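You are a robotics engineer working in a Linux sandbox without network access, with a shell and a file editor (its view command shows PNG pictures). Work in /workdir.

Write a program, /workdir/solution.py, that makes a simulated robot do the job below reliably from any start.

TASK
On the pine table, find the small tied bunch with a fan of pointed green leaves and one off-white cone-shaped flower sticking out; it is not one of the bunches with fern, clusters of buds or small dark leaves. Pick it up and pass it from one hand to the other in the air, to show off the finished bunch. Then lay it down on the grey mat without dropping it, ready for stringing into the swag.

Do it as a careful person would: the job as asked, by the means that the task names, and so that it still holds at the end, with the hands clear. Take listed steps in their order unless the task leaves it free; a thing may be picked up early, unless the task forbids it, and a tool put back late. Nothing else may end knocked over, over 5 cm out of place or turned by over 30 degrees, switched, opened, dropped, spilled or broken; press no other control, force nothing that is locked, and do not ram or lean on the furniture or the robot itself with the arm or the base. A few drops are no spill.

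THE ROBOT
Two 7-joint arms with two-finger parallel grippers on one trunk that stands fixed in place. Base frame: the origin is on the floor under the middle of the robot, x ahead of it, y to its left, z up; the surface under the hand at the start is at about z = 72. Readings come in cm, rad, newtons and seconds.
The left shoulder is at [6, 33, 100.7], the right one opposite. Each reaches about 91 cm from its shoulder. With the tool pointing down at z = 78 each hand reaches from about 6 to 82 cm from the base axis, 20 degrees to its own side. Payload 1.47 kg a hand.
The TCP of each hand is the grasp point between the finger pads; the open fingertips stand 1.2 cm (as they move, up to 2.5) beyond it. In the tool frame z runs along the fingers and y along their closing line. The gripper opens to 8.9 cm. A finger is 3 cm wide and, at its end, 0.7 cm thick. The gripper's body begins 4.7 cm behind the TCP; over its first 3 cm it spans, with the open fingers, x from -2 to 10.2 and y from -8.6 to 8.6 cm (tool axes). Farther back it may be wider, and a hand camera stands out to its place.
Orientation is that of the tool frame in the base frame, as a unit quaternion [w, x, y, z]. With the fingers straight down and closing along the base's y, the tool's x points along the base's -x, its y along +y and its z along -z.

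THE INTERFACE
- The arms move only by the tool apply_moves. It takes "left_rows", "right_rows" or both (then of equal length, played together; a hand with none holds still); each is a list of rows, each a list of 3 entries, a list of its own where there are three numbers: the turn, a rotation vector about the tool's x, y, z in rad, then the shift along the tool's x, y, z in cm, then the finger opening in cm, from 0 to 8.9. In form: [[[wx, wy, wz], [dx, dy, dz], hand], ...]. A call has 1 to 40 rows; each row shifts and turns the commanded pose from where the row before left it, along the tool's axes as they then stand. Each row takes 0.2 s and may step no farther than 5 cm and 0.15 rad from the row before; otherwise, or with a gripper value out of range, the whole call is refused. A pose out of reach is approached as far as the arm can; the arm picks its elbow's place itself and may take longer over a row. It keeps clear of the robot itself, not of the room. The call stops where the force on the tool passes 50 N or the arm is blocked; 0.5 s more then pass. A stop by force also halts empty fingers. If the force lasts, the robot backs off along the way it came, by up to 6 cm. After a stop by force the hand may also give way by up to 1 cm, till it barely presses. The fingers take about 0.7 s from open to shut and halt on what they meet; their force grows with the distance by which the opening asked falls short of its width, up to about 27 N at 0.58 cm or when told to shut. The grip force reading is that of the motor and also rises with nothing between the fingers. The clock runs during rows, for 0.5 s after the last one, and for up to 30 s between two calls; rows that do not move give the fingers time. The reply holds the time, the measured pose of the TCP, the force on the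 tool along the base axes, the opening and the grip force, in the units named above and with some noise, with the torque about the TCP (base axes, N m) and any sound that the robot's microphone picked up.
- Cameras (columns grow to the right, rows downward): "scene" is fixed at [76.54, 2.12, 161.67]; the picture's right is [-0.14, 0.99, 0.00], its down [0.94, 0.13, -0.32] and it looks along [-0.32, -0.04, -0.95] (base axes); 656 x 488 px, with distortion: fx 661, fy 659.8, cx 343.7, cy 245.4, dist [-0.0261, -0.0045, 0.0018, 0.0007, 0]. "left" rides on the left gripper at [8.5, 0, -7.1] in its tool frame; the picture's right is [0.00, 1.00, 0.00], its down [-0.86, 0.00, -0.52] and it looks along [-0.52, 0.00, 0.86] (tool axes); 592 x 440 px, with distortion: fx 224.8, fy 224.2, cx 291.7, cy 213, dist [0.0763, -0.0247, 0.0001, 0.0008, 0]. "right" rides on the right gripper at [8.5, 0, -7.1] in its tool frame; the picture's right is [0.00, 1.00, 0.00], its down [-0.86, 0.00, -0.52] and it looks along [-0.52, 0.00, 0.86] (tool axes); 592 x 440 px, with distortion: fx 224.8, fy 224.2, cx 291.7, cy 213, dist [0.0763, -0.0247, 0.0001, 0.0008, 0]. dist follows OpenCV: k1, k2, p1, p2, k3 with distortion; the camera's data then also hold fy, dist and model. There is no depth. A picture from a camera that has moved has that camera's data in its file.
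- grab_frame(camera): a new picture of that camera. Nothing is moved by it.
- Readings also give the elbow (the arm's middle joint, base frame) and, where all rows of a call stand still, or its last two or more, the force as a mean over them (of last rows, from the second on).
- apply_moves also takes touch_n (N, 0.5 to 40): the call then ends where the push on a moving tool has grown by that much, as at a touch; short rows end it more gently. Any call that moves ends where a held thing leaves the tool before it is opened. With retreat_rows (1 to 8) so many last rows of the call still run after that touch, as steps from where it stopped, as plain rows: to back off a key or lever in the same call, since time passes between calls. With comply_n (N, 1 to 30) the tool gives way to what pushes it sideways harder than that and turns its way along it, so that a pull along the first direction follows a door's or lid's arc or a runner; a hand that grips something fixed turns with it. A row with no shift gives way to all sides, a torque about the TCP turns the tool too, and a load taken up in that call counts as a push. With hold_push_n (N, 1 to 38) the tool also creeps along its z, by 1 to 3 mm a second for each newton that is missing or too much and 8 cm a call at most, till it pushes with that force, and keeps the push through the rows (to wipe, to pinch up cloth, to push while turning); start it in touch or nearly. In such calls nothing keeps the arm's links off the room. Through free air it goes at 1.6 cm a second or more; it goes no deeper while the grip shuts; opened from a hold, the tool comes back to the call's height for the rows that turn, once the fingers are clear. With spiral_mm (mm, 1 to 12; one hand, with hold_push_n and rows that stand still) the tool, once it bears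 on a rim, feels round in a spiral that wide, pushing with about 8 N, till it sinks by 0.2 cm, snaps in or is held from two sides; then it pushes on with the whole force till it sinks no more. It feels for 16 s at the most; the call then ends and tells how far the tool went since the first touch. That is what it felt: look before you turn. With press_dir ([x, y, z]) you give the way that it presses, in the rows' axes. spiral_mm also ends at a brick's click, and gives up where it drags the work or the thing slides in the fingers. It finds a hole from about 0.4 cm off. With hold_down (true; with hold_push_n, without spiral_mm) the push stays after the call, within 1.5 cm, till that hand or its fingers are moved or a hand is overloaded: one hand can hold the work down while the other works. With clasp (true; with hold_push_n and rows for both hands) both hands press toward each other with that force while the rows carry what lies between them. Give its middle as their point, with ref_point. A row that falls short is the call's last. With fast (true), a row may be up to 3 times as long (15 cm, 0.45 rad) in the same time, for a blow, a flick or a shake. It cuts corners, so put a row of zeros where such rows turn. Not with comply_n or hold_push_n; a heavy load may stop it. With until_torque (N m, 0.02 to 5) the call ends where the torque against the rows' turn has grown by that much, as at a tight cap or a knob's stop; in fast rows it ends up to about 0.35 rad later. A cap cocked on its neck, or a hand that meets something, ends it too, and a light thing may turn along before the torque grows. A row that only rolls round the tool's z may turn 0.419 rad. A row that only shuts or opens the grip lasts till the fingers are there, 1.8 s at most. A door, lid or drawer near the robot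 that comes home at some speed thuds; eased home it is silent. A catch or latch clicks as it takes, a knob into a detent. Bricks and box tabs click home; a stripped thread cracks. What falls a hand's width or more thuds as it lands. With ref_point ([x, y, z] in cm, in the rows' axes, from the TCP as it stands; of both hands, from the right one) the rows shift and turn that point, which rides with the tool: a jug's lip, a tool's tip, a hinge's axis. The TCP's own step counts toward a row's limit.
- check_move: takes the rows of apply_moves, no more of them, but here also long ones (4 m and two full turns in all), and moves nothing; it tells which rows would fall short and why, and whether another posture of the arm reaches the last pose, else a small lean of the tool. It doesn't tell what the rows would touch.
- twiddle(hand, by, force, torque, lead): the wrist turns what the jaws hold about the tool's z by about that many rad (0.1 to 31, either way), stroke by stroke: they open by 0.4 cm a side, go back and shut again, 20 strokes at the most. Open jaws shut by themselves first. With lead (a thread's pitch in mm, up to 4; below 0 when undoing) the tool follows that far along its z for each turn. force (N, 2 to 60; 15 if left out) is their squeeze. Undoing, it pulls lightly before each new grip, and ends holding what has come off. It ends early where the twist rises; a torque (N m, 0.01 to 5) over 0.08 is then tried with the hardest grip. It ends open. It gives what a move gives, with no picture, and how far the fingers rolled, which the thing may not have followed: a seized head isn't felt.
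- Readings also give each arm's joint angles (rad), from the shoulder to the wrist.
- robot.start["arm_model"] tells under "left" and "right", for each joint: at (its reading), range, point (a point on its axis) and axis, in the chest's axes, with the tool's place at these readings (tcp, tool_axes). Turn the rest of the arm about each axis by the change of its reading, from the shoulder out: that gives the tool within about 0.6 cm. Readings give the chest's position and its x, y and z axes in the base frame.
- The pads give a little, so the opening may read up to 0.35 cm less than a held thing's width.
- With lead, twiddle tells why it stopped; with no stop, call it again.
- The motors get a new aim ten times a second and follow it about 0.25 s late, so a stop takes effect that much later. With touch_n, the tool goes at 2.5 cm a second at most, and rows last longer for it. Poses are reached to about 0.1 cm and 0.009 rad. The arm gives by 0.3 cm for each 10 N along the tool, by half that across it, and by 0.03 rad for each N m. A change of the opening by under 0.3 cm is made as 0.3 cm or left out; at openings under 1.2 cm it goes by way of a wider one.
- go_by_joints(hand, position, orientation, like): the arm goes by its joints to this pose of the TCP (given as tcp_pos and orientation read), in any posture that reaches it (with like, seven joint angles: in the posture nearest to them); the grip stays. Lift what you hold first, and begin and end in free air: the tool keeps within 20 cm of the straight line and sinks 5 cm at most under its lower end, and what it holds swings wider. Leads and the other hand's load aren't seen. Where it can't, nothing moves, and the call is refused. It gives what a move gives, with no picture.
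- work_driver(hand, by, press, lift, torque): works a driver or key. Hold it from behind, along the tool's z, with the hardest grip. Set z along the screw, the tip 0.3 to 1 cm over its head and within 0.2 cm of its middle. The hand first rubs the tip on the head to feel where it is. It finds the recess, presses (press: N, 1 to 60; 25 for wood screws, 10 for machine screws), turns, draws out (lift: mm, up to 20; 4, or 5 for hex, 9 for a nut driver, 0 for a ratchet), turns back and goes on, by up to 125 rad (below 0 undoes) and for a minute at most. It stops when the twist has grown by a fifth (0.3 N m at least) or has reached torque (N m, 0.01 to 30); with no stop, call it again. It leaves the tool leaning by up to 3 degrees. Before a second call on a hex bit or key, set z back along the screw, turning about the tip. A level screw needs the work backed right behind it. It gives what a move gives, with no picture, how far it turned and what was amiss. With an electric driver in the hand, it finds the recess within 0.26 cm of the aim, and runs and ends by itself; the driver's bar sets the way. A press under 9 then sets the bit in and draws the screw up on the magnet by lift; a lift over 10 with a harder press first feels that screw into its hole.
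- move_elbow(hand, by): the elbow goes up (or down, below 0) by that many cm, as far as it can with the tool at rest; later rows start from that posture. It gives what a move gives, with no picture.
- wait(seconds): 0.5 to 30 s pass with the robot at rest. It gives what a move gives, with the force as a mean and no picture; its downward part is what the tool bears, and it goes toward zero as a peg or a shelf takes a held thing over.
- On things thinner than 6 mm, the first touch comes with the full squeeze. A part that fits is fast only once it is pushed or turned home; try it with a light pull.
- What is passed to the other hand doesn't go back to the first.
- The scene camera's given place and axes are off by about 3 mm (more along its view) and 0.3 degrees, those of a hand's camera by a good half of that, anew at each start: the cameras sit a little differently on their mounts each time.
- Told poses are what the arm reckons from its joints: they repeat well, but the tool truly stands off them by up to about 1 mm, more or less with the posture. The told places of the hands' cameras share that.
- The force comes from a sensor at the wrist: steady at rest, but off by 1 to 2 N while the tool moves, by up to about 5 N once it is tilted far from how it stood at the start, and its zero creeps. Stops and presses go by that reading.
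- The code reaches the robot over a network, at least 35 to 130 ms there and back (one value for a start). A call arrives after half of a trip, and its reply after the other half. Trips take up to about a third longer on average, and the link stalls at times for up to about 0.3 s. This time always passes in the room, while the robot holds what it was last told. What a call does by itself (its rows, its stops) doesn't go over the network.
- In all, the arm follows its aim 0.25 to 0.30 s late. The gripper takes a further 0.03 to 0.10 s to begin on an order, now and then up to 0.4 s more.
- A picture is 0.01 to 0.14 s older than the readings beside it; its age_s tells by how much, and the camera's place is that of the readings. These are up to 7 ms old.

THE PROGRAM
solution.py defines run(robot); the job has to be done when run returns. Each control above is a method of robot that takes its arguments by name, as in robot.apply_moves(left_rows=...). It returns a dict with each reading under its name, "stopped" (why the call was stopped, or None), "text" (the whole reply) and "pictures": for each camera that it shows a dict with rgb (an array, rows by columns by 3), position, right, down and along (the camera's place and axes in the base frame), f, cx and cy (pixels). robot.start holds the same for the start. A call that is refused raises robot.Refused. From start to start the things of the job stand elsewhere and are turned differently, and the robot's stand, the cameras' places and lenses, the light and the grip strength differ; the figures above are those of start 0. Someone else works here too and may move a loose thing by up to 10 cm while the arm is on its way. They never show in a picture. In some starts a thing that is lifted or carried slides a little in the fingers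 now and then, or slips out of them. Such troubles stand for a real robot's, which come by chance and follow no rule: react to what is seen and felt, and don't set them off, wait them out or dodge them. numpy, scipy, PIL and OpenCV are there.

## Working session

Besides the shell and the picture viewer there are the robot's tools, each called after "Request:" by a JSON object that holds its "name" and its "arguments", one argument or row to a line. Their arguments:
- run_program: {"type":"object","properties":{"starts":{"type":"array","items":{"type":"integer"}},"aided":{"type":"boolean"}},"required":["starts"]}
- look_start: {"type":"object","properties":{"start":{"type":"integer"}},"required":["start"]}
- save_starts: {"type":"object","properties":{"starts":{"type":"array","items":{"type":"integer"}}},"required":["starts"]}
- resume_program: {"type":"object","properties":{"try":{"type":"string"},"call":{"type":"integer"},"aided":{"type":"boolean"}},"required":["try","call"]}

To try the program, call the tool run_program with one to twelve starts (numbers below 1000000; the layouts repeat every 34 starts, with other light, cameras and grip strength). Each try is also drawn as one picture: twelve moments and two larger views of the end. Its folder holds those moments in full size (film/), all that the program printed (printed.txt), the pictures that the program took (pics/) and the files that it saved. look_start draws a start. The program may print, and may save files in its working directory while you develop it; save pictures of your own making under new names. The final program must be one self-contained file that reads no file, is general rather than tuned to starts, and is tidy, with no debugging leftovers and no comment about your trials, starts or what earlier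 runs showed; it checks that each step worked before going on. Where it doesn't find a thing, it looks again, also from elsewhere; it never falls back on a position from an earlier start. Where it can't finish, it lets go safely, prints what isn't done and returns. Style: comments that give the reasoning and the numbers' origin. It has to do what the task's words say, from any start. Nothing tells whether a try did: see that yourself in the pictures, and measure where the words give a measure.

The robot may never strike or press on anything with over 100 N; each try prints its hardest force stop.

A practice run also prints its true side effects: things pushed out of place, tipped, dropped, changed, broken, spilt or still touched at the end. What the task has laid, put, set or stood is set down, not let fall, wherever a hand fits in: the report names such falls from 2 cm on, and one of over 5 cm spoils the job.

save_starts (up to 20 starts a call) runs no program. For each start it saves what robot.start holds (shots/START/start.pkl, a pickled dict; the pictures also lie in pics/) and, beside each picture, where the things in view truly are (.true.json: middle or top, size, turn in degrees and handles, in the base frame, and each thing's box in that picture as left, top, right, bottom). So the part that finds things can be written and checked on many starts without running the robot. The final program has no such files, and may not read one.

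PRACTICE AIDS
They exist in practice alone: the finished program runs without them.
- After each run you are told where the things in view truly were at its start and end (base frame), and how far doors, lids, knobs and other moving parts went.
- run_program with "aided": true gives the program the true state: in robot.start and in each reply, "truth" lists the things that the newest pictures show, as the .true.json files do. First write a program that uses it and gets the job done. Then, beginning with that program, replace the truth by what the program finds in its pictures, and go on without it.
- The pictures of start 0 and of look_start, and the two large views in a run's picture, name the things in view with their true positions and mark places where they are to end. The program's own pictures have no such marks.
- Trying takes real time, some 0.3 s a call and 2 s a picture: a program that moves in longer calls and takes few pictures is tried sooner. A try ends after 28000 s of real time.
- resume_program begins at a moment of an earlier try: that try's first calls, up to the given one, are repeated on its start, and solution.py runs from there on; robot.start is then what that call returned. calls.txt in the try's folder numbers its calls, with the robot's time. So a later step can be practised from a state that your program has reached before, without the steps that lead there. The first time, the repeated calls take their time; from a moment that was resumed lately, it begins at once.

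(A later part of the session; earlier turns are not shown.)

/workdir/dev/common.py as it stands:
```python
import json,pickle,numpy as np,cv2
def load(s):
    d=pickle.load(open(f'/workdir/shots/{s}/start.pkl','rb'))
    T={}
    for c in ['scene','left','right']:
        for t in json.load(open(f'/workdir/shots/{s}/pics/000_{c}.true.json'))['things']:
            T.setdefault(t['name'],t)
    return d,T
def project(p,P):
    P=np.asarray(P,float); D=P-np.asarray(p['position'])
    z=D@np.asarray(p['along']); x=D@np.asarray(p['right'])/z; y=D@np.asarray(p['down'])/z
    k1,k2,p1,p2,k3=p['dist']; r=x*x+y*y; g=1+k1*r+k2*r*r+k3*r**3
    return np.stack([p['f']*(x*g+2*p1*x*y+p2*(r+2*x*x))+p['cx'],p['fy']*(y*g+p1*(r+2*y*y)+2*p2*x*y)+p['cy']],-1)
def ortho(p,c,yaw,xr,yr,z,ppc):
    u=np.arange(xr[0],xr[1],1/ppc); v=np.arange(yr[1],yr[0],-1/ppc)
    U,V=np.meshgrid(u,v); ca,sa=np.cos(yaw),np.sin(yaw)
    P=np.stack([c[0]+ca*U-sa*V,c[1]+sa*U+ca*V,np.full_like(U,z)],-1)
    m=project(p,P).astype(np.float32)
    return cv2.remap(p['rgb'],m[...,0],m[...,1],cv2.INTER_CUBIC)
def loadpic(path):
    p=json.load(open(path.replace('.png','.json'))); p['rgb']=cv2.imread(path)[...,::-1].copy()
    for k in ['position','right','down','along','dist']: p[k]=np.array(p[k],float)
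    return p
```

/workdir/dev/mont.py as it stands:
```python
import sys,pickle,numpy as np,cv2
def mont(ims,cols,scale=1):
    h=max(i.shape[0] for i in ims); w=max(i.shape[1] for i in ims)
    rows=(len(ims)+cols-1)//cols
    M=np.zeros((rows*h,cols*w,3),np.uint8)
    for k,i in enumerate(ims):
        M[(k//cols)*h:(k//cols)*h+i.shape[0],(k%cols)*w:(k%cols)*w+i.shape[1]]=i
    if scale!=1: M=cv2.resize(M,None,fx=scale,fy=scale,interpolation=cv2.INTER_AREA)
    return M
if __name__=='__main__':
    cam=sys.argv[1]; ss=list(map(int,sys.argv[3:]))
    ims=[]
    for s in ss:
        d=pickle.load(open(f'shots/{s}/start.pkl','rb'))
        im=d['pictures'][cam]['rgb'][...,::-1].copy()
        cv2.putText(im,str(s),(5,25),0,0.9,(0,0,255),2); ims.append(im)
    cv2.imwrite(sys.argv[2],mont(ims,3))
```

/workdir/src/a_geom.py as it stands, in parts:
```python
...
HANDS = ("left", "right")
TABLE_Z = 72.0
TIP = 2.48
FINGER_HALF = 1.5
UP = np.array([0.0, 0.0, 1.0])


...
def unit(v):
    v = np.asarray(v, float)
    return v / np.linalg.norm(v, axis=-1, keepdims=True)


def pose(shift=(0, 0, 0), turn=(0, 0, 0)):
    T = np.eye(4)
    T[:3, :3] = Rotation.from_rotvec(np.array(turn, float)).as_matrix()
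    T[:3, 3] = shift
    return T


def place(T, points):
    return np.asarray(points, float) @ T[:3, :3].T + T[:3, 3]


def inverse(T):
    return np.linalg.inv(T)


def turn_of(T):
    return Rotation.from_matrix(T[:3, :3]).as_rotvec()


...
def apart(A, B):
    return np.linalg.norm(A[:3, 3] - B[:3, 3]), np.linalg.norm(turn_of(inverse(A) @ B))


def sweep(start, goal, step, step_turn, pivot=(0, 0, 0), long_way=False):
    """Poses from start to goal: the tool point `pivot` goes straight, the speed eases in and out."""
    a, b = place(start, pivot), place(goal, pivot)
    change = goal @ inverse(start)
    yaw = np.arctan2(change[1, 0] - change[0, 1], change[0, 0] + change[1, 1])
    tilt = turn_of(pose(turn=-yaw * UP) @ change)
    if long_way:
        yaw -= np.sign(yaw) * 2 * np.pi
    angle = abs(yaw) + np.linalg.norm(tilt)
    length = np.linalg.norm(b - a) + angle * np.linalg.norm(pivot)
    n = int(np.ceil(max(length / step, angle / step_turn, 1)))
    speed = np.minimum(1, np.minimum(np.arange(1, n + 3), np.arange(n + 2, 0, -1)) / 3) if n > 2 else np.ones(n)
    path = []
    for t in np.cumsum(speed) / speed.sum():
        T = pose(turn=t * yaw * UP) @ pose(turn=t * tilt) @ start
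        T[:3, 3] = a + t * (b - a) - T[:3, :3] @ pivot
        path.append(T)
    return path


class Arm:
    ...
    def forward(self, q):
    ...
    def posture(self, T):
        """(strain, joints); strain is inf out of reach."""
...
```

View /workdir/runs/004_start0/film.png

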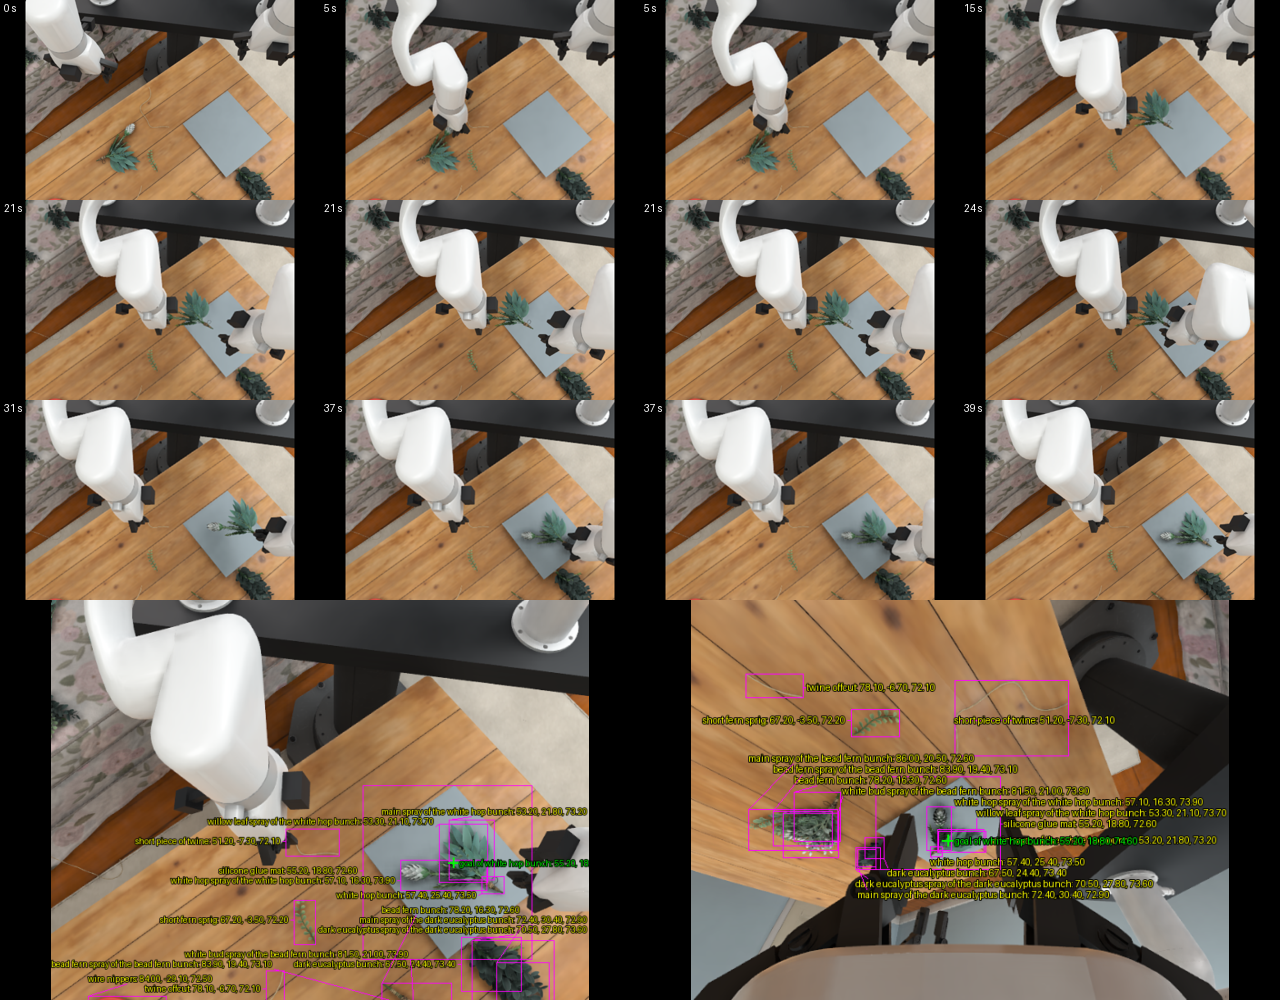

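```bash
cd /workdir; python - <<'E'
import sys; sys.path.insert(0,'dev')
from common import *
np.set_printoptions(precision=3,suppress=True,linewidth=200)
exec(open('src/a_geom.py').read())
d,T=load(0)
print(d.keys()); print(d['pictures']['left'].keys())
a=Arm(d,'right'); print(a.forward(d['right_joint angles']))
print(a.low,a.high)
def col(p,P):
    m=project(p,P); h,w=p['rgb'].shape[:2]
    D=(P-p['position'])@p['along']
    ok=(m[:,0]>1)&(m[:,0]<w-2)&(m[:,1]>1)&(m[:,1]<h-2)&(D>0)
    if ok.sum()<5: return np.full(3,np.nan)
    m=m[ok].round().astype(int); return np.median(p['rgb'][m[:,1],m[:,0]].astype(float),0)
g=np.stack(np.meshgrid(np.linspace(-1,1,9),np.linspace(-1,1,9),[0]),-1).reshape(-1,3)
for s in range(20):
    d,T=load(s); b=T['white hop bunch']; B=pose(b['centre'],np.radians(b['yaw'])*UP); m=T['silicone glue mat']; M=pose(m['centre'],np.radians(m['yaw'])*UP)
    for c in ['scene','left']:
        p=d['pictures'][c]
        ring=np.array([(13*np.cos(t)/max(abs(np.cos(t)),abs(np.sin(t))),13*np.sin(t)/max(abs(np.cos(t)),abs(np.sin(t))),-0.6) for t in np.linspace(0,6.28,50)])
        cs=[col(p,place(M,g*8)),col(p,place(M,ring)),col(p,place(B,g*1.8+[3.8,-6,0.8])),col(p,place(B,g*0.7+[13.3,-2.3,1.6]))]
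        print(s,c[0],' | '.join('%s eg%5.2f rb%5.2f'%(np.nan_to_num(x).astype(int),(2*x[1]-x[0]-x[2])/x.sum(),(x[0]-x[2])/x.sum()) for x in cs))
E
```

```text
dict_keys(['stopped', 'text', 'time', 'left_tcp_pos', 'left_orientation', 'left_wrist_force', 'left_wrist_torque', 'left_opening', 'left_gripper_force', 'left_joint angles', 'left_elbow', 'right_tcp_pos', 'right_orientation', 'right_wrist_force', 'right_wrist_torque', 'right_opening', 'right_gripper_force', 'right_joint angles', 'right_elbow', 'chest position', 'chest axes', 'pictures', 'arm_model'])
dict_keys(['position', 'right', 'down', 'along', 'f', 'cx', 'cy', 'fy', 'dist', 'model', 'age_s', 'rgb'])
(array([[ -1.   ,   0.002,   0.002,  51.086],
       [  0.002,   1.   ,  -0.003, -21.351],
       [ -0.002,  -0.003,  -1.   ,  99.099],
       [  0.   ,   0.   ,   0.   ,   1.   ]]), array([[  6.01 , -32.98 , 100.69 ],
       [  6.01 , -32.98 , 100.69 ],
       [  9.468, -44.637, 127.352],
       [ 14.239, -42.47 , 127.68 ],
       [ 44.784, -25.585, 123.785],
       [ 44.784, -25.585, 123.785],
       [ 51.061, -21.307, 114.079]]), array([[ 0.   ,  0.   ,  1.   ],
       [-0.959, -0.284,  0.   ],
       [ 0.118, -0.398,  0.91 ],
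       [-0.401,  0.819,  0.41 ],
       [ 0.785,  0.538, -0.308],
       [-0.566,  0.824, -0.003],
       [ 0.002, -0.003, -1.   ]]))
[-3.054 -2.025 -3.054 -0.052 -3.054 -1.658 -3.054] [3.054 2.059 3.054 3.159 3.054 3.107 3.054]
0 s [153 170 174] eg 0.03 rb-0.04 | [181 143  98] eg 0.02 rb 0.20 | [ 76 107  95] eg 0.15 rb-0.07 | [167 171 164] eg 0.02 rb 0.01
0 l [168 179 181] eg 0.02 rb-0.02 | [196 144  96] eg-0.01 rb 0.23 | [ 83 115 103] eg 0.15 rb-0.07 | [110 114 104] eg 0.04 rb 0.02
1 s [130 145 152] eg 0.02 rb-0.05 | [148 109  70] eg 0.00 rb 0.24 | [60 86 80] eg 0.14 rb-0.09 | [131 137 134] eg 0.02 rb-0.01
1 l [138 154 161] eg 0.02 rb-0.05 | [168 125  82] eg 0.00 rb 0.23 | [62 89 83] eg 0.14 rb-0.09 | [121 126 124] eg 0.02 rb-0.01
2 s [149 159 166] eg 0.01 rb-0.04 | [175 128  83] eg-0.00 rb 0.24 | [68 94 85] eg 0.14 rb-0.07 | [143 143 135] eg 0.02 rb 0.02
2 l [159 170 177] eg 0.01 rb-0.04 | [189 140  92] eg-0.00 rb 0.23 | [61 86 79] eg 0.14 rb-0.08 | [0 0 0] eg  nan rb  nan
3 s [154 172 180] eg 0.02 rb-0.05 | [199 156 108] eg 0.01 rb 0.20 | [ 86 126 117] eg 0.15 rb-0.09 | [160 168 168] eg 0.02 rb-0.02
3 l [127 136 144] eg 0.00 rb-0.04 | [162 116  78] eg-0.02 rb 0.24 | [0 0 0] eg  nan rb  nan | [0 0 0] eg  nan rb  nan
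4 s [163 180 189] eg 0.02 rb-0.05 | [192 152 112] eg-0.00 rb 0.18 | [ 77 110  99] eg 0.15 rb-0.08 | [180 187 186] eg 0.01 rb-0.01
4 l [148 165 175] eg 0.01 rb-0.06 | [177 136  94] eg 0.00 rb 0.20 | [0 0 0] eg  nan rb  nan | [0 0 0] eg  nan rb  nan
5 s [126 137 142] eg 0.01 rb-0.04 | [154 116  81] eg-0.01 rb 0.21 | [67 96 86] eg 0.16 rb-0.08 | [0 0 0] eg  nan rb  nan
5 l [150 164 169] eg 0.02 rb-0.04 | [177 132  86] eg 0.00 rb 0.23 | [ 73 103  89] eg 0.17 rb-0.06 | [182 190 181] eg 0.03 rb 0.00
6 s [155 161 167] eg 0.00 rb-0.02 | [185 133  90] eg-0.02 rb 0.23 | [ 80 108  97] eg 0.14 rb-0.06 | [198 193 191] eg-0.01 rb 0.01
6 l [168 180 184] eg 0.02 rb-0.03 | [198 145  95] eg-0.01 rb 0.24 | [ 78 108  93] eg 0.16 rb-0.05 | [0 0 0] eg  nan rb  nan
7 s [170 187 196] eg 0.01 rb-0.05 | [205 159 117] eg-0.01 rb 0.18 | [ 72 101  94] eg 0.13 rb-0.08 | [170 176 174] eg 0.02 rb-0.01
7 l [156 170 176] eg 0.02 rb-0.04 | [184 141  93] eg 0.01 rb 0.22 | [0 0 0] eg  nan rb  nan | [0 0 0] eg  nan rb  nan
8 s [149 159 163] eg 0.01 rb-0.03 | [177 131  91] eg-0.02 rb 0.22 | [ 79 107  97] eg 0.13 rb-0.06 | [179 180 176] eg 0.01 rb 0.01
8 l [171 180 183] eg 0.01 rb-0.02 | [205 147  95] eg-0.01 rb 0.25 | [ 97 135 119] eg 0.15 rb-0.06 | [201 200 191] eg 0.01 rb 0.02
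9 s [160 167 168] eg 0.01 rb-0.02 | [186 135  84] eg 0.00 rb 0.25 | [ 78 103  90] eg 0.14 rb-0.04 | [190 189 180] eg 0.01 rb 0.02
9 l [167 181 188] eg 0.01 rb-0.04 | [191 150 103] eg 0.01 rb 0.20 | [ 84 119 106] eg 0.16 rb-0.07 | [ 9 10 10] eg 0.03 rb-0.03
10 s [165 178 190] eg 0.00 rb-0.05 | [202 154 112] eg-0.01 rb 0.19 | [ 84 115 107] eg 0.13 rb-0.08 | [175 177 178] eg 0.00 rb-0.01
10 l [169 190 203] eg 0.01 rb-0.06 | [198 157 105] eg 0.02 rb 0.20 | [ 89 127 117] eg 0.14 rb-0.08 | [190 196 198] eg 0.01 rb-0.01
11 s [132 142 149] eg 0.01 rb-0.04 | [166 120  79] eg-0.01 rb 0.24 | [ 80 112 102] eg 0.14 rb-0.07 | [194 196 194] eg 0.01 rb 0.00
11 l [159 175 185] eg 0.01 rb-0.05 | [207 157 107] eg-0.00 rb 0.21 | [0 0 0] eg  nan rb  nan | [0 0 0] eg  nan rb  nan
12 s [127 139 147] eg 0.01 rb-0.05 | [148 106  70] eg-0.02 rb 0.24 | [59 84 77] eg 0.15 rb-0.08 | [130 134 134] eg 0.01 rb-0.01
12 l [158 168 172] eg 0.01 rb-0.03 | [184 135  87] eg-0.00 rb 0.24 | [ 76 105  94] eg 0.15 rb-0.07 | [165 166 161] eg 0.01 rb 0.01
13 s [172 192 199] eg 0.02 rb-0.05 | [202 156 111] eg-0.00 rb 0.19 | [ 87 120 109] eg 0.14 rb-0.07 | [200 206 201] eg 0.02 rb-0.00
13 l [164 173 176] eg 0.01 rb-0.02 | [192 140  92] eg-0.01 rb 0.24 | [ 73 101  90] eg 0.15 rb-0.06 | [112 108  87] eg 0.06 rb 0.08
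14 s [155 168 175] eg 0.01 rb-0.04 | [186 137  90] eg-0.01 rb 0.23 | [ 78 107  99] eg 0.13 rb-0.07 | [159 158 155] eg 0.00 rb 0.01
14 l [156 173 184] eg 0.01 rb-0.05 | [183 140  96] eg 0.00 rb 0.21 | [ 72 105  97] eg 0.15 rb-0.09 | [ 93 100  98] eg 0.03 rb-0.02
15 s [147 160 169] eg 0.01 rb-0.05 | [165 125  88] eg-0.01 rb 0.20 | [ 75 108  97] eg 0.16 rb-0.08 | [150 153 151] eg 0.01 rb-0.00
15 l [183 200 210] eg 0.01 rb-0.05 | [212 160 110] eg-0.00 rb 0.21 | [0 0 0] eg  nan rb  nan | [153 159 160] eg 0.01 rb-0.01
16 s [136 148 152] eg 0.02 rb-0.04 | [166 124  86] eg-0.01 rb 0.21 | [56 79 71] eg 0.15 rb-0.07 | [137 138 134] eg 0.01 rb 0.01
16 l [146 155 160] eg 0.01 rb-0.03 | [175 125  81] eg-0.01 rb 0.25 | [0 0 0] eg  nan rb  nan | [0 0 0] eg  nan rb  nan
17 s [154 169 178] eg 0.01 rb-0.05 | [180 136  91] eg 0.00 rb 0.22 | [ 73 105  97] eg 0.15 rb-0.09 | [182 186 181] eg 0.02 rb 0.00
17 l [165 175 178] eg 0.01 rb-0.03 | [193 143  94] eg-0.00 rb 0.23 | [66 92 82] eg 0.15 rb-0.07 | [181 180 176] eg 0.01 rb 0.01
18 s [160 175 183] eg 0.01 rb-0.04 | [192 144 100] eg-0.01 rb 0.21 | [ 86 119 109] eg 0.14 rb-0.07 | [139 108  93] eg-0.05 rb 0.14
18 l [157 172 181] eg 0.01 rb-0.05 | [185 139  94] eg-0.00 rb 0.22 | [10 11 11] eg 0.03 rb-0.03 | [35 35 35] eg 0.00 rb 0.00
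19 s [155 169 176] eg 0.01 rb-0.04 | [180 133  85] eg 0.00 rb 0.24 | [67 95 87] eg 0.14 rb-0.08 | [129 134 131] eg 0.02 rb-0.01
19 l [166 183 193] eg 0.01 rb-0.05 | [193 147  98] eg 0.01 rb 0.22 | [67 90 83] eg 0.12 rb-0.07 | [0 0 0] eg  nan rb  nan
```

```bash
cd /workdir; cat > src/b_rig.py <<'E'


class Rig:
    """The robot's controls in terms of 4 x 4 poses."""

    def __init__(self, robot):
        self.robot = robot
        self.readings = dict(robot.start)
        self.arms = {hand: Arm(robot.start, hand) for hand in HANDS}
        self.asked = {hand: OPEN for hand in HANDS}

    def note(self, reply):
        self.readings.update(reply)
        return reply["stopped"]

    def tool(self, hand):
        w, x, y, z = self.readings[hand + "_orientation"]
        return pose(self.readings[hand + "_tcp_pos"], Rotation.from_quat([x, y, z, w]).as_rotvec())

    def opening(self, hand):
        return self.readings[hand + "_opening"]

    def is_at(self, hand, goal, within=0.5):
        shift, turn = apart(self.tool(hand), goal)
        return shift < within and turn < within / 10

    def rows(self, hand, path):
        steps = [inverse(a) @ b for a, b in zip([self.tool(hand)] + path, path)]
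        return [[turn_of(step).tolist(), step[:3, 3].tolist(), float(self.asked[hand])] for step in steps]

    def reaches(self, hand, path):
        rows = self.rows(hand, path[::-1][::len(path) // MAX_ROWS + 1][::-1])
        return hand + " hand would fall short" not in self.robot.check_move(**{hand + "_rows": rows})

    def follow(self, hand, path, **options):
        for i in range(0, len(path), MAX_ROWS):
            rows = self.rows(hand, path[i:i + MAX_ROWS])
            stopped = self.note(self.robot.apply_moves(**{hand + "_rows": rows}, **options))
            if stopped:
                return stopped
        return None

    def move(self, hand, goal, step=3.0, **options):
        return self.follow(hand, sweep(self.tool(hand), goal, step, 0.12), **options)

    def swing(self, hand, goal):
        joints = self.arms[hand].posture(goal)[1]
        if joints is None:
            return False
        x, y, z, w = Rotation.from_matrix(goal[:3, :3]).as_quat().tolist()
        try:
            self.note(self.robot.go_by_joints(hand=hand, position=goal[:3, 3].tolist(), orientation=[w, x, y, z], like=joints.tolist()))
        except self.robot.Refused:
            return False
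        return self.is_at(hand, goal, 1.0)

    def grip(self, hand, opening):
        self.asked[hand] = opening
        self.note(self.robot.apply_moves(**{hand + "_rows": [[[0, 0, 0], [0, 0, 0], float(opening)]] * 2}))
        return self.opening(hand)

    def solids(self, camera):
        solids = []
        for hand in HANDS:
            tool, half = self.tool(hand), self.opening(hand) / 2
            tip = np.interp(2 * half, (3, 5, 7, OPEN), (TIP, 2.3, 1.9, 1.3))
            for side in (-1, 1):
                finger = [(half - 0.15, tip + 0.2), (half + 1.0, tip + 0.2), (half - 0.15, tip - 6.5), (half + 2.4, tip - 4.0)]
                knuckle = [(half, tip - 5), (half + 2.6, tip - 4.0), (0.6 * half + 4.2, -6.0), (0, -9.0), (4.5, -9.0)]
                solids += [place(tool, [(x, side * y, z) for x in (-1.7, 1.7) for y, z in part]) for part in (finger, knuckle)]
            solids.append(place(tool, box((-3.9, -5.2, -7.4 if hand == camera else -17), (3.9, 5.2, -4.6))))
            if hand != camera:
                solids.append(place(tool, box((3, -2.4, -17), (11, 2.4, -4.6))))
                solids.append(place(tool, box((-7, -2.6, -13), (0, 2.6, -8))))
                joints = self.arms[hand].forward(self.readings[hand + "_joint angles"])[1]
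                chain = [joints[0] - 25 * UP, joints[0], joints[2], joints[3], joints[4], place(tool, (0, 0, -32)), place(tool, (0, 0, -19))]
                solids += [np.vstack([a + 7 * BALL, b + 7 * BALL]) for a, b in zip(chain, chain[1:])]
        return solids

    def look(self, camera):
        return View(self.robot.grab_frame(camera=camera)["pictures"][camera], self.solids(camera))
E
python - <<'E'
import re
s=open('/workdir/src/a_geom.py').read()
s=s.replace('TIP = 2.48\n','TIP = 2.48\nOPEN = 8.9\nMAX_ROWS = 40\n')
s=s.replace('def sweep(','''def box(low, high):
    return np.array(list(itertools.product(*zip(low, high))), float)


def ramp(value, low, high):
    return np.clip((value - low) / (high - low), 0, 1)


BALL = unit([corner for corner in itertools.product((-1, 0, 1), repeat=3) if any(corner)])


def sweep(''')
s='import itertools\n\n'+s
open('/workdir/src/a_geom.py','w').write(s)
E
cat > src/c_view.py <<'E'


GREEN, TEAL, PALE, GREY, PINE, SEEN = range(6)


class View:
    def __init__(self, picture, solids):
        self.origin = np.array(picture["position"], float)
        self.axes = np.array([picture["right"], picture["down"], picture["along"]], float)
        self.focal = np.array([picture["f"], picture.get("fy", picture["f"])])
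        self.middle = np.array([picture["cx"], picture["cy"]])
        self.dist = picture.get("dist", [0] * 5)
        self.rgb = picture["rgb"]
        r, g, b = cv2.split(cv2.GaussianBlur(np.asarray(picture["rgb"], np.float32), (0, 0), 0.7))
        total = r + g + b + 25
        excess, warm = (2 * g - r - b) / total, (r - b) / total
        green = ramp(excess, 0.04, 0.10)
        pale = (1 - green) * ramp(warm, 0.12, 0.04) * ramp(total, 180, 280)
        pine = (1 - green) * ramp(warm, 0.09, 0.14) * ramp(warm, 0.36, 0.30) * ramp(total, 130, 200)
        seen = np.ones(total.shape, np.uint8)
        for solid in solids:
            rays = (solid - self.origin) @ self.axes.T
            if (rays[:, 2] > 1).any():
                rays[:, 2] = np.maximum(rays[:, 2], 0.5)
                cv2.fillConvexPoly(seen, cv2.convexHull(self.pixels(rays).astype(np.int32)), 0)
        layers = [green, green * ramp(warm, 0.02, -0.03), pale, pale * ramp(warm, 0.01, -0.015), pine, 1]
        self.layers = [(layer * seen).astype(np.float32) for layer in layers]

    def pixels(self, rays):
        x, y = rays[..., 0] / rays[..., 2], rays[..., 1] / rays[..., 2]
        k1, k2, p1, p2, k3 = self.dist
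        r2 = np.minimum(x * x + y * y, 3.0)
        gain = 1 + r2 * (k1 + r2 * (k2 + r2 * k3))
        bent = np.stack([x * gain + 2 * p1 * x * y + p2 * (r2 + 2 * x * x), y * gain + 2 * p2 * x * y + p1 * (r2 + 2 * y * y)], -1)
        return bent * self.focal + self.middle

    def project(self, points):
        rays = (points - self.origin) @ self.axes.T
        ahead = rays[..., 2:] > 0.4 * np.linalg.norm(rays, axis=-1, keepdims=True)
        return np.where(ahead, self.pixels(np.where(ahead, rays, 1)), -10).astype(np.float32)

    def sample(self, points, layers):
        pixels = self.project(points)
        return np.array([cv2.remap(self.layers[i], pixels, None, cv2.INTER_LINEAR) for i in layers])
E
cat > dev/v1.py <<'E'
import sys; sys.path.insert(0,'dev')
for f in ['a_geom','b_rig','c_view']: exec(open(f'src/{f}.py').read())
from common import load
from mont import mont
class R: pass
ims=[]
for s in map(int,sys.argv[1:]):
    d,T=load(s); r=R(); r.start=d; rig=Rig(r)
    for c in ['scene','right']:
        v=View(d['pictures'][c],rig.solids(c)); L=v.layers
        im=v.rgb[...,::-1].copy(); im[L[SEEN]==0]=im[L[SEEN]==0]*0.6+np.array([100,0,100])
        cl=np.zeros(im.shape); 
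        for k,col in [(GREEN,(0,255,0)),(TEAL,(255,0,0)),(PALE,(200,200,200)),(GREY,(0,-100,-200)),(PINE,(0,90,170))]: cl+=L[k][...,None]*col
        ims+=[im,np.clip(cl,0,255).astype(np.uint8)]
cv2.imwrite('view/v.png',mont(ims,4,0.75))
E
python dev/v1.py 0 1 7 10 12
```

```text
(no output)
```

View /workdir/view/v.png

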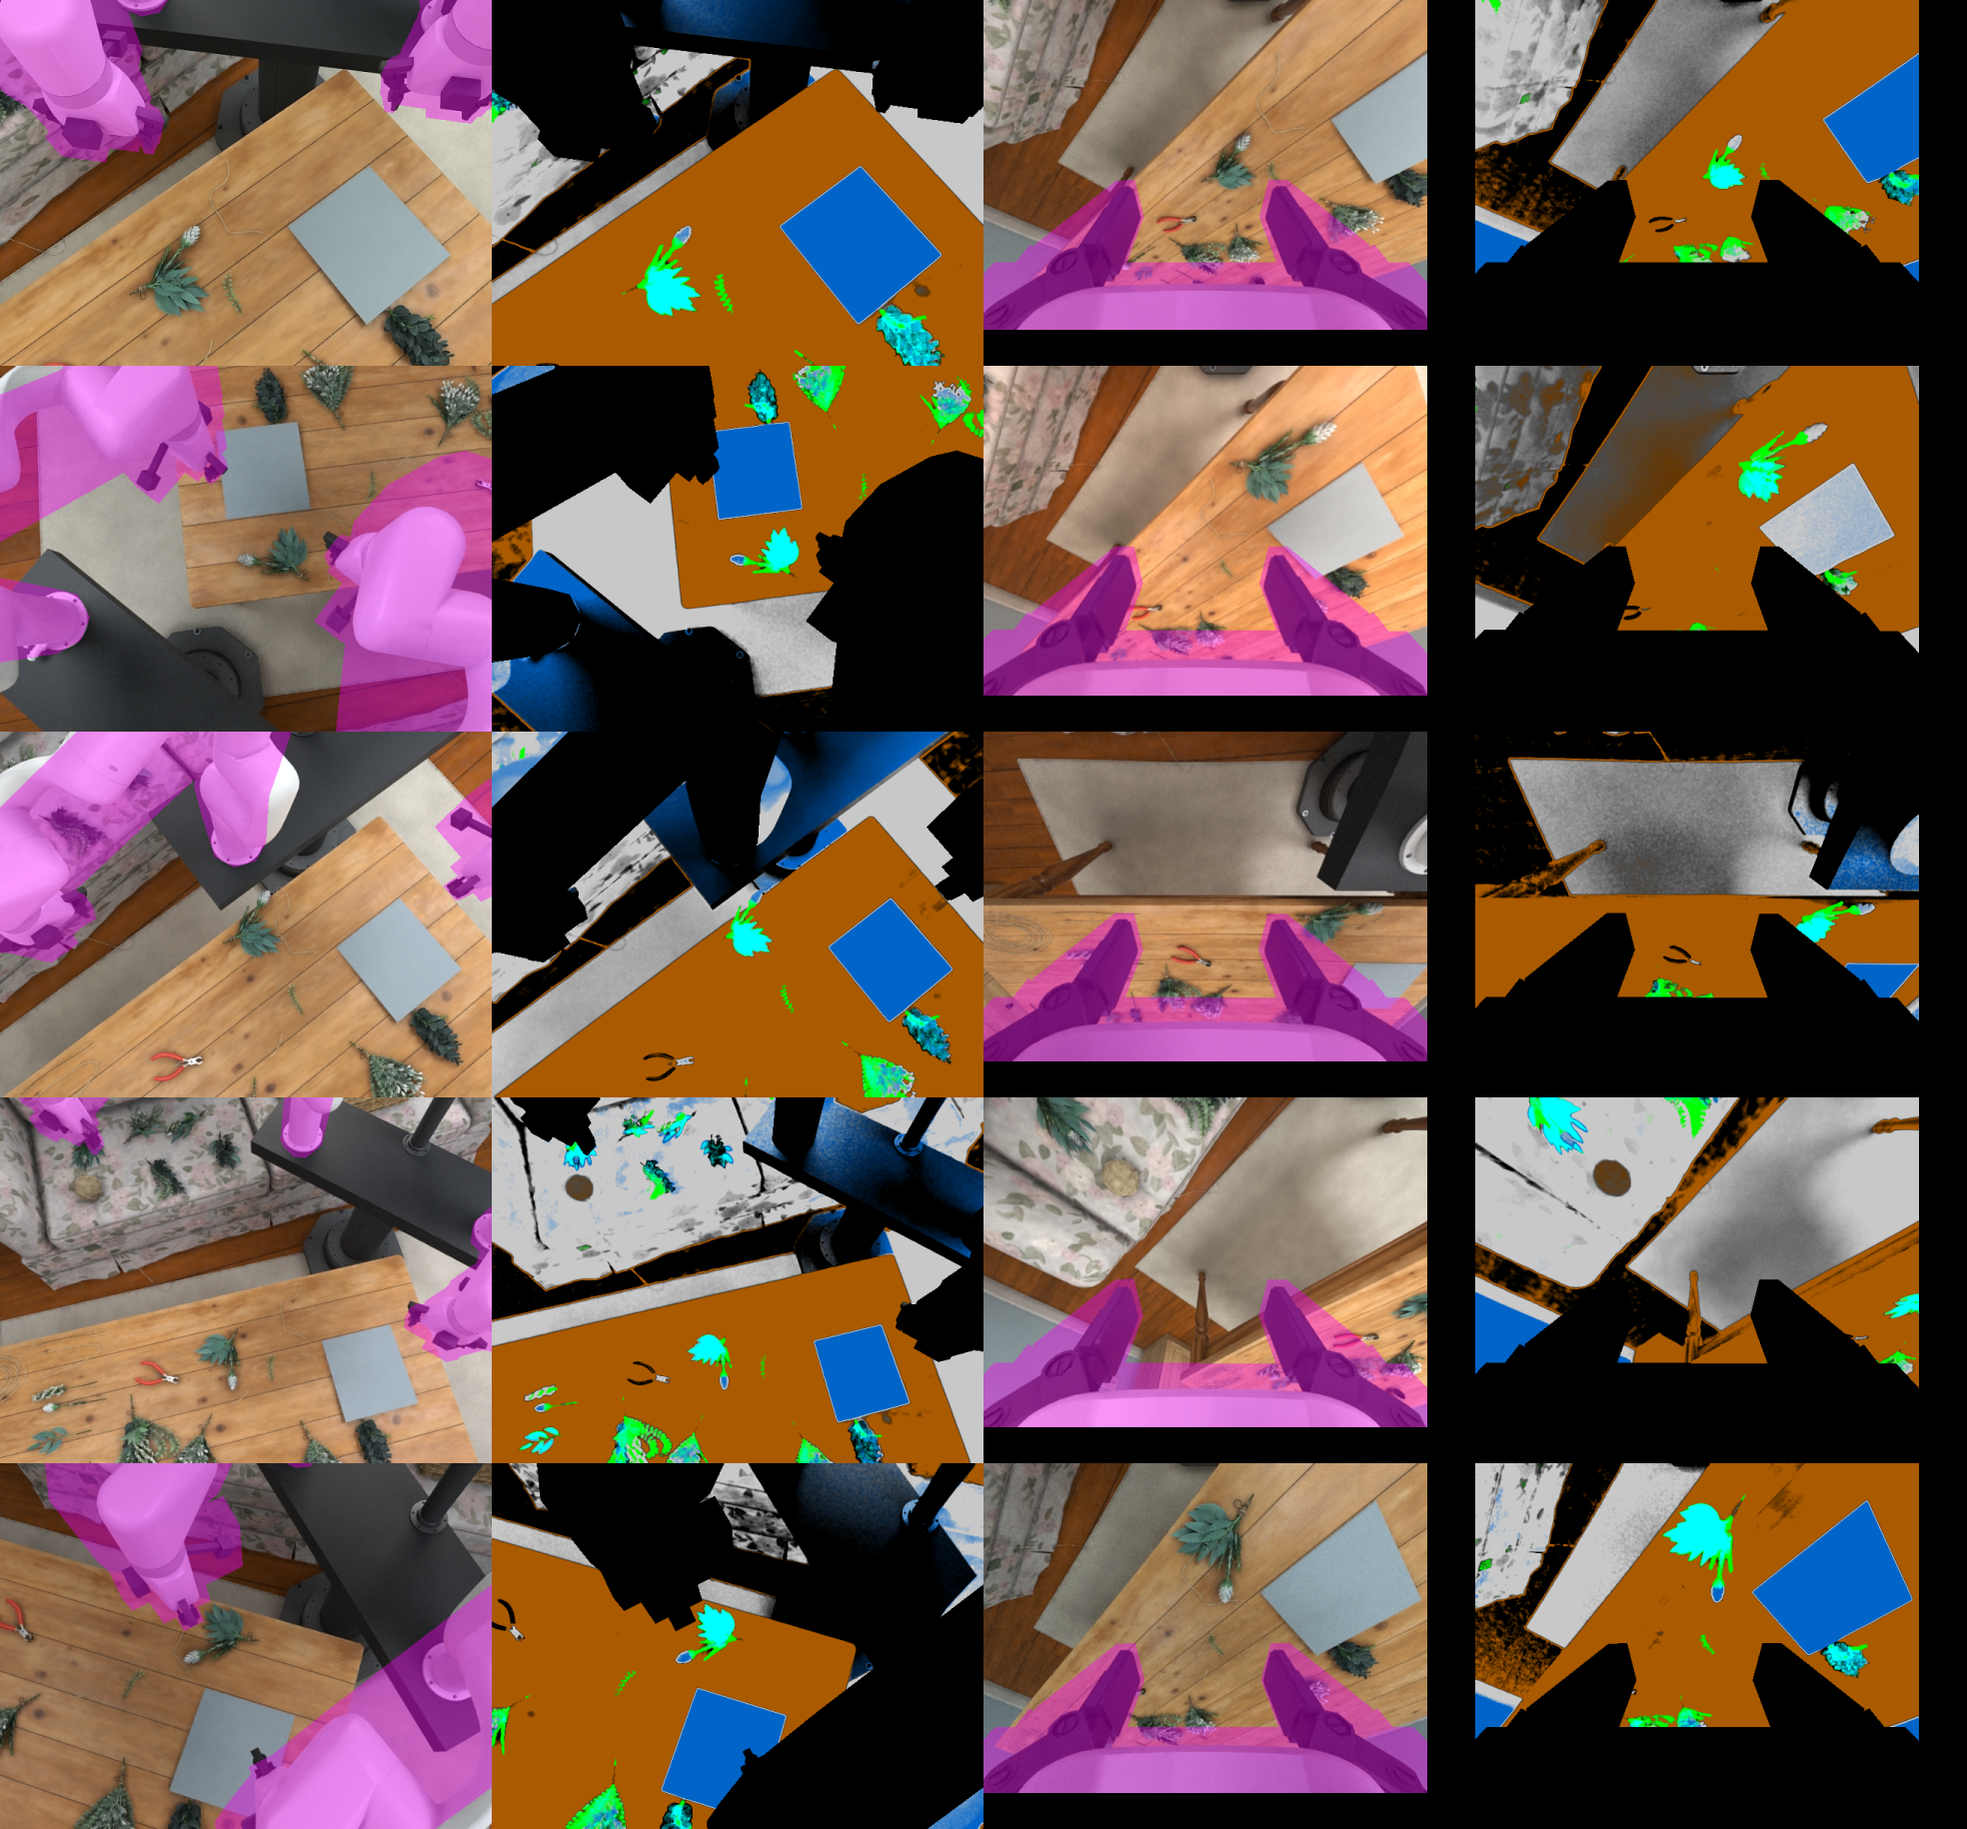

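```bash
cd /workdir; cat dev/e6.py; grep -v "^  move" runs/007_start0/printed.txt | cut -c1-150 | head -90
```

```text
def q(b,tag):
    c,B=bunch(b); p,R=b.pose('left'); e=Rot.from_matrix(B0.T@B@Rz(np.radians(-35))).as_euler('ZYX',degrees=True)+[35,0,0]
    print('   >',tag,'d',Rz(np.radians(35))@B0.T@(c-c0),'ypr',e.round(0),'op',b.last['left_opening'],b.last['right_opening'],'F',b.last['left_wrist_force'])
def run(robot):
    global B0,c0
    b=Bot(robot); A={h:Arm(robot.start,h) for h in('left','right')}
    c,B=bunch(b)
    g,G=grasp('cone',20,1.1); p,R=c+B@g,B@G
    b.grip('right',5)
    go(b,'right',p+[0,0,8],R,A['right'].ik(p+[0,0,8],R)); b.move({'right':(p,R)},step=1)
    b.grip('right',0,2); b.move({'right':(p+[0,0,8],R)},step=1.5)
    BH=Rz(np.radians(-80)); cH=np.array([58,-2,79])-BH@[6,-1,0]
    pH,RH=cH+BH@g,BH@G
    go(b,'right',pH,RH,A['right'].ik(pH,RH))
    first=True
    for lean,sh,dp in TESTS:
        c,B=bunch(b); p,R=b.pose('right'); g,G=B.T@(p-c),B.T@R
        b.move({'right':(cH+BH@g,BH@G)}); c0,B0=c,B=bunch(b)
        print('> TEST',lean,sh,dp)
        g,G=grasp('tie',lean,dp); g=g+np.array([-0.819,0.574,0])*sh; p,R=c+B@g,B@G
        b.open['left']=4.5
        if first: go(b,'left',p+[0,0,6],R,A['left'].ik(p+[0,0,6],R)); b.grip('left',4.5); first=False
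        b.move({'left':(p,R)},step=2)
        b.grip('left',0,2); q(b,'both')
        b.grip('right',5.5,2); b.note(robot.wait(seconds=1)); q(b,'left')
        if b.last['left_opening']<0.2: print('> LOST'); 
        c,B=bunch(b); g,G=grasp('cone',20,1.2); pr,Rr=b.pose('right')
        b.move({'right':(c+B@g,B@G)},step=2); b.grip('right',0,2); b.grip('left',4.5,2)
        b.move({'left':(p+[0,0,3],R)},step=2)
  grip right 5 -> 5.0 0.0 None F [-0.2, 0.0, 0.0] [0.01, -0.03, 0.0]
  go right [ 57.96 -12.68  83.09] err [ 0.02  0.05 -0.05] [0.415, 0.358, 0.017, 2.065, -0.534, 0.557, -1.827] None 3.8
  grip right 0 -> 2.6 26.8 None F [0.2, -0.4, 0.2] [0.07, 0.03, 0.01]
  go right [57.9  -9.11 81.59] err [-0.04  0.02 -0.01] [0.335, 0.489, -0.003, 1.873, 0.504, 0.77, 1.417] None 13.4
> TEST 5 2.0 1.0
  go left [59.21  6.14 86.73] err [-0.02  0.02  0.04] [0.452, 0.51, -0.01, 1.642, 0.096, 0.983, 1.524] None 19.3
  grip left 4.5 -> 4.49 0.0 None F [-0.1, 0.1, 0.3] [-0.01, 0.0, 0.0]
  grip left 0 -> 0.59 25.4 None F [-0.2, -0.2, 0.3] [-0.02, 0.05, -0.01]
   > both d [ 0.  -0.  -0.1] ypr [ 0. -1.  0.] op 0.59 2.6 F [-0.2, -0.2, 0.3]
  grip right 5.5 -> 5.44 0.0 None F [-0.4, -0.3, 0.2] [0.03, -0.07, -0.01]
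   > left d [ 0.  -0.  -0.1] ypr [ 1. -0. -0.] op 0.59 5.44 F [-0.1, 0.1, 0.3]
  grip right 0 -> 2.6 27.2 None F [-0.6, -0.3, 0.2] [0.03, -0.11, -0.03]
  grip left 4.5 -> 4.49 0.2 None F [0.1, 0.1, 0.3] [-0.01, 0.02, -0.01]
> TEST 5 1.5 1.0
  grip left 0 -> 0.65 25.8 None F [0.8, 2.3, -0.2] [0.07, 0.0, -0.02]
   > both d [ 0.13 -0.05 -0.1 ] ypr [ 3.  1. -1.] op 0.65 2.6 F [0.8, 2.3, -0.2]
  grip right 5.5 -> 5.44 0.1 None F [-0.5, -0.3, 0.0] [0.05, -0.09, -0.02]
   > left d [ 0.22 -0.   -0.  ] ypr [ 3.  0. -1.] op 0.65 5.44 F [-0.2, 0.1, 0.1]
  grip right 0 -> 2.64 26.9 None F [0.0, 0.1, 0.1] [0.07, -0.1, -0.07]
  grip left 4.5 -> 4.49 0.0 None F [-0.1, 0.1, 0.0] [-0.02, 0.0, 0.0]
> TEST 5 1.0 1.0
  grip left 0 -> 2.24 26.9 None F [-2.8, 1.6, 0.3] [0.07, 0.08, -0.1]
   > both d [ 0.06  0.58 -0.1 ] ypr [-5. -2.  2.] op 2.24 2.64 F [-2.8, 1.6, 0.3]
  grip right 5.5 -> 5.47 0.1 None F [-0.3, -0.3, -0.1] [0.05, -0.05, 0.0]
   > left d [ 0.11  0.71 -0.  ] ypr [-3. -3.  3.] op 2.19 5.47 F [-0.2, 0.1, 0.2]
  grip right 0 -> 2.6 26.7 None F [-0.5, -0.5, 0.2] [0.07, -0.12, 0.0]
  grip left 4.5 -> 4.49 0.1 None F [-0.2, -0.1, 0.2] [0.01, -0.02, -0.01]
> TEST 5 0.5 1.0
  grip left 0 -> 2.24 26.8 None F [-2.8, 1.8, 0.0] [0.0, 0.0, -0.06]
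   > both d [ 0.06  0.58 -0.1 ] ypr [-5. -3.  3.] op 2.24 2.64 F [-2.8, 1.8, 0.0]
  grip right 5.5 -> 5.47 0.0 None F [-0.6, -0.3, 0.0] [0.04, -0.1, -0.02]
   > left d [0.11 0.71 0.  ] ypr [-4. -2.  3.] op 2.19 5.47 F [-0.3, -0.1, 0.1]
  grip right 0 -> 2.6 27.2 None F [-0.5, -0.4, 0.2] [0.09, -0.02, 0.01]
  grip left 4.5 -> 4.49 0.1 None F [-0.2, 0.0, 0.0] [0.0, -0.03, -0.01]
> TEST 5 0 1.0
  grip left 0 -> 2.24 26.6 None F [-2.2, 1.8, 0.2] [0.03, 0.1, -0.06]
   > both d [ 0.06  0.58 -0.  ] ypr [-4. -2.  2.] op 2.24 2.6 F [-2.2, 1.8, 0.2]
  grip right 5.5 -> 5.44 0.1 None F [-0.3, -0.2, 0.0] [0.02, -0.06, -0.02]
   > left d [ 0.11  0.71 -0.01] ypr [-4. -2.  3.] op 2.19 5.44 F [-0.2, 0.0, 0.1]
  grip right 0 -> 2.6 26.5 None F [-0.5, -0.4, 0.0] [0.08, -0.02, -0.01]
  grip left 4.5 -> 4.49 0.0 None F [-0.3, -0.1, 0.2] [0.02, -0.03, 0.0]
> TEST 5 -0.5 1.0
  grip left 0 -> 2.24 26.7 None F [-1.7, 1.8, 0.1] [0.03, 0.17, -0.03]
   > both d [ 0.06  0.58 -0.1 ] ypr [-5. -3.  3.] op 2.24 2.6 F [-1.7, 1.8, 0.1]
  grip right 5.5 -> 5.44 0.0 None F [-0.5, -0.4, 0.3] [0.05, -0.09, -0.02]
   > left d [0.11 0.71 0.  ] ypr [-4. -3.  3.] op 2.19 5.44 F [-0.3, 0.0, 0.0]
  grip right 0 -> 2.6 26.5 None F [-0.3, -0.3, 0.2] [0.05, -0.04, 0.01]
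  grip left 4.5 -> 4.49 0.0 None F [0.1, 0.4, 0.1] [-0.05, -0.01, 0.0]
> TEST 5 -1.0 1.0
  grip left 0 -> 0.65 26.0 None F [1.6, 1.9, 0.1] [0.07, 0.0, 0.18]
   > both d [ 0.48 -0.33 -1.1 ] ypr [ 3. -4.  2.] op 0.65 2.64 F [1.6, 1.9, 0.1]
  grip right 5.5 -> 5.44 0.1 None F [-0.1, -0.5, -0.1] [0.07, -0.03, -0.01]
   > left d [ 0.84 -0.39 -1.3 ] ypr [  6. -11. -28.] op 0.32 5.44 F [-0.4, 0.5, 0.1]
  grip right 0 -> 2.64 26.5 None F [-0.4, -0.2, 0.1] [-0.03, -0.1, -0.04]
  grip left 4.5 -> 4.49 0.2 None F [-0.2, -0.1, 0.3] [0.02, -0.02, 0.0]
> TEST 20 1.5 1.3
  grip left 0 -> 0.0 22.1 stopped in row 2 (left hand): the held thing left the tool; the commanded pose is now the measured one F [0.2, -0.3, 0.2] [0
   > both d [ 0.05 -0.09 -0.7 ] ypr [ 1. -4.  2.] op 0.0 2.64 F [0.2, -0.3, 0.2]
  grip right 5.5 -> 5.47 0.1 None F [-0.5, -0.4, -0.1] [0.06, -0.09, -0.02]
   > left d [ 0.9   0.81 -6.59] ypr [ 4.  0. -1.] op 0.0 5.47 F [0.1, -0.3, 0.0]
> LOST
  grip right 0 -> 2.6 26.8 None F [-0.6, -0.3, 2.5] [0.04, -0.05, -0.01]
  grip left 4.5 -> 4.56 0.0 None F [0.1, -0.3, 0.0] [0.04, 0.03, -0.02]
> TEST 20 1 1.3
  grip left 0 -> 0.53 25.3 None F [-0.2, 0.9, 0.3] [0.03, 0.03, -0.03]
   > both d [ 0.07 -0.08 -0.5 ] ypr [ 1. -3.  1.] op 0.53 2.6 F [-0.2, 0.9, 0.3]
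  grip right 5.5 -> 5.44 0.0 stopped in row 1 (left hand): the held thing left the tool; the commanded pose is now the measured one F [-0.2, -0.6, -0.
   > left d [ 2.71  0.16 -6.38] ypr [ 5. -3.  1.] op 0.0 5.44 F [0.2, -0.2, 0.1]
> LOST
  grip right 0 -> 2.6 27.1 None F [-0.2, -0.4, -0.1] [0.06, -0.05, 0.0]
  grip left 4.5 -> 4.49 0.1 None F [0.1, -0.4, 0.2] [0.06, 0.03, -0.01]
> TEST 20 0.5 1.3
  grip left 0 -> 2.24 26.4 None F [-2.1, 1.6, -0.1] [0.06, 0.23, -0.09]
   > both d [-0.02  0.54 -0.09] ypr [-5. -2.  3.] op 2.24 2.6 F [-2.1, 1.6, -0.1]
  grip right 5.5 -> 5.44 0.1 None F [-0.4, -0.2, -0.1] [0.03, -0.07, -0.01]
   > left d [-0.03  0.76  0.12] ypr [-4. -2.  3.] op 2.24 5.44 F [0.3, -0.1, 0.2]
  grip right 0 -> 2.6 27.1 None F [-0.2, -0.5, 0.3] [0.06, 0.03, -0.04]
  grip left 4.5 -> 4.49 0.0 None F [0.2, 0.0, 0.0] [-0.02, 0.05, -0.01]
> TEST 20 0 1.3
  grip left 0 -> 2.24 26.4 None F [-2.8, 1.5, 0.2] [0.05, 0.04, -0.08]
   > both d [ 0.06  0.58 -0.09] ypr [-4. -3.  3.] op 2.24 2.6 F [-2.8, 1.5, 0.2]
  grip right 5.5 -> 5.44 0.2 None F [-0.3, -0.5, 0.2] [0.06, -0.05, 0.0]
   > left d [ 0.01  0.67 -0.09] ypr [-4. -3.  3.] op 2.24 5.44 F [-0.1, -0.5, -0.3]
  grip right 0 -> 2.6 26.9 None F [-0.3, -0.2, 0.4] [0.03, -0.07, -0.02]
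  grip left 4.5 -> 4.49 0.0 None F [-0.2, -0.3, -0.1] [0.03, -0.01, -0.01]
> TEST 20 -0.5 1.3
  grip left 0 -> 2.24 26.7 None F [-2.1, 1.8, 0.4] [0.08, 0.07, -0.06]
   > both d [ 0.06  0.58 -0.2 ] ypr [-5. -2.  2.] op 2.24 2.6 F [-2.1, 1.8, 0.4]
  grip right 5.5 -> 5.44 0.1 None F [-0.6, -0.2, 0.0] [0.03, -0.09, -0.01]
   > left d [ 0.1   0.71 -0.1 ] ypr [-4. -3.  3.] op 2.24 5.44 F [0.0, -0.4, 0.2]
```

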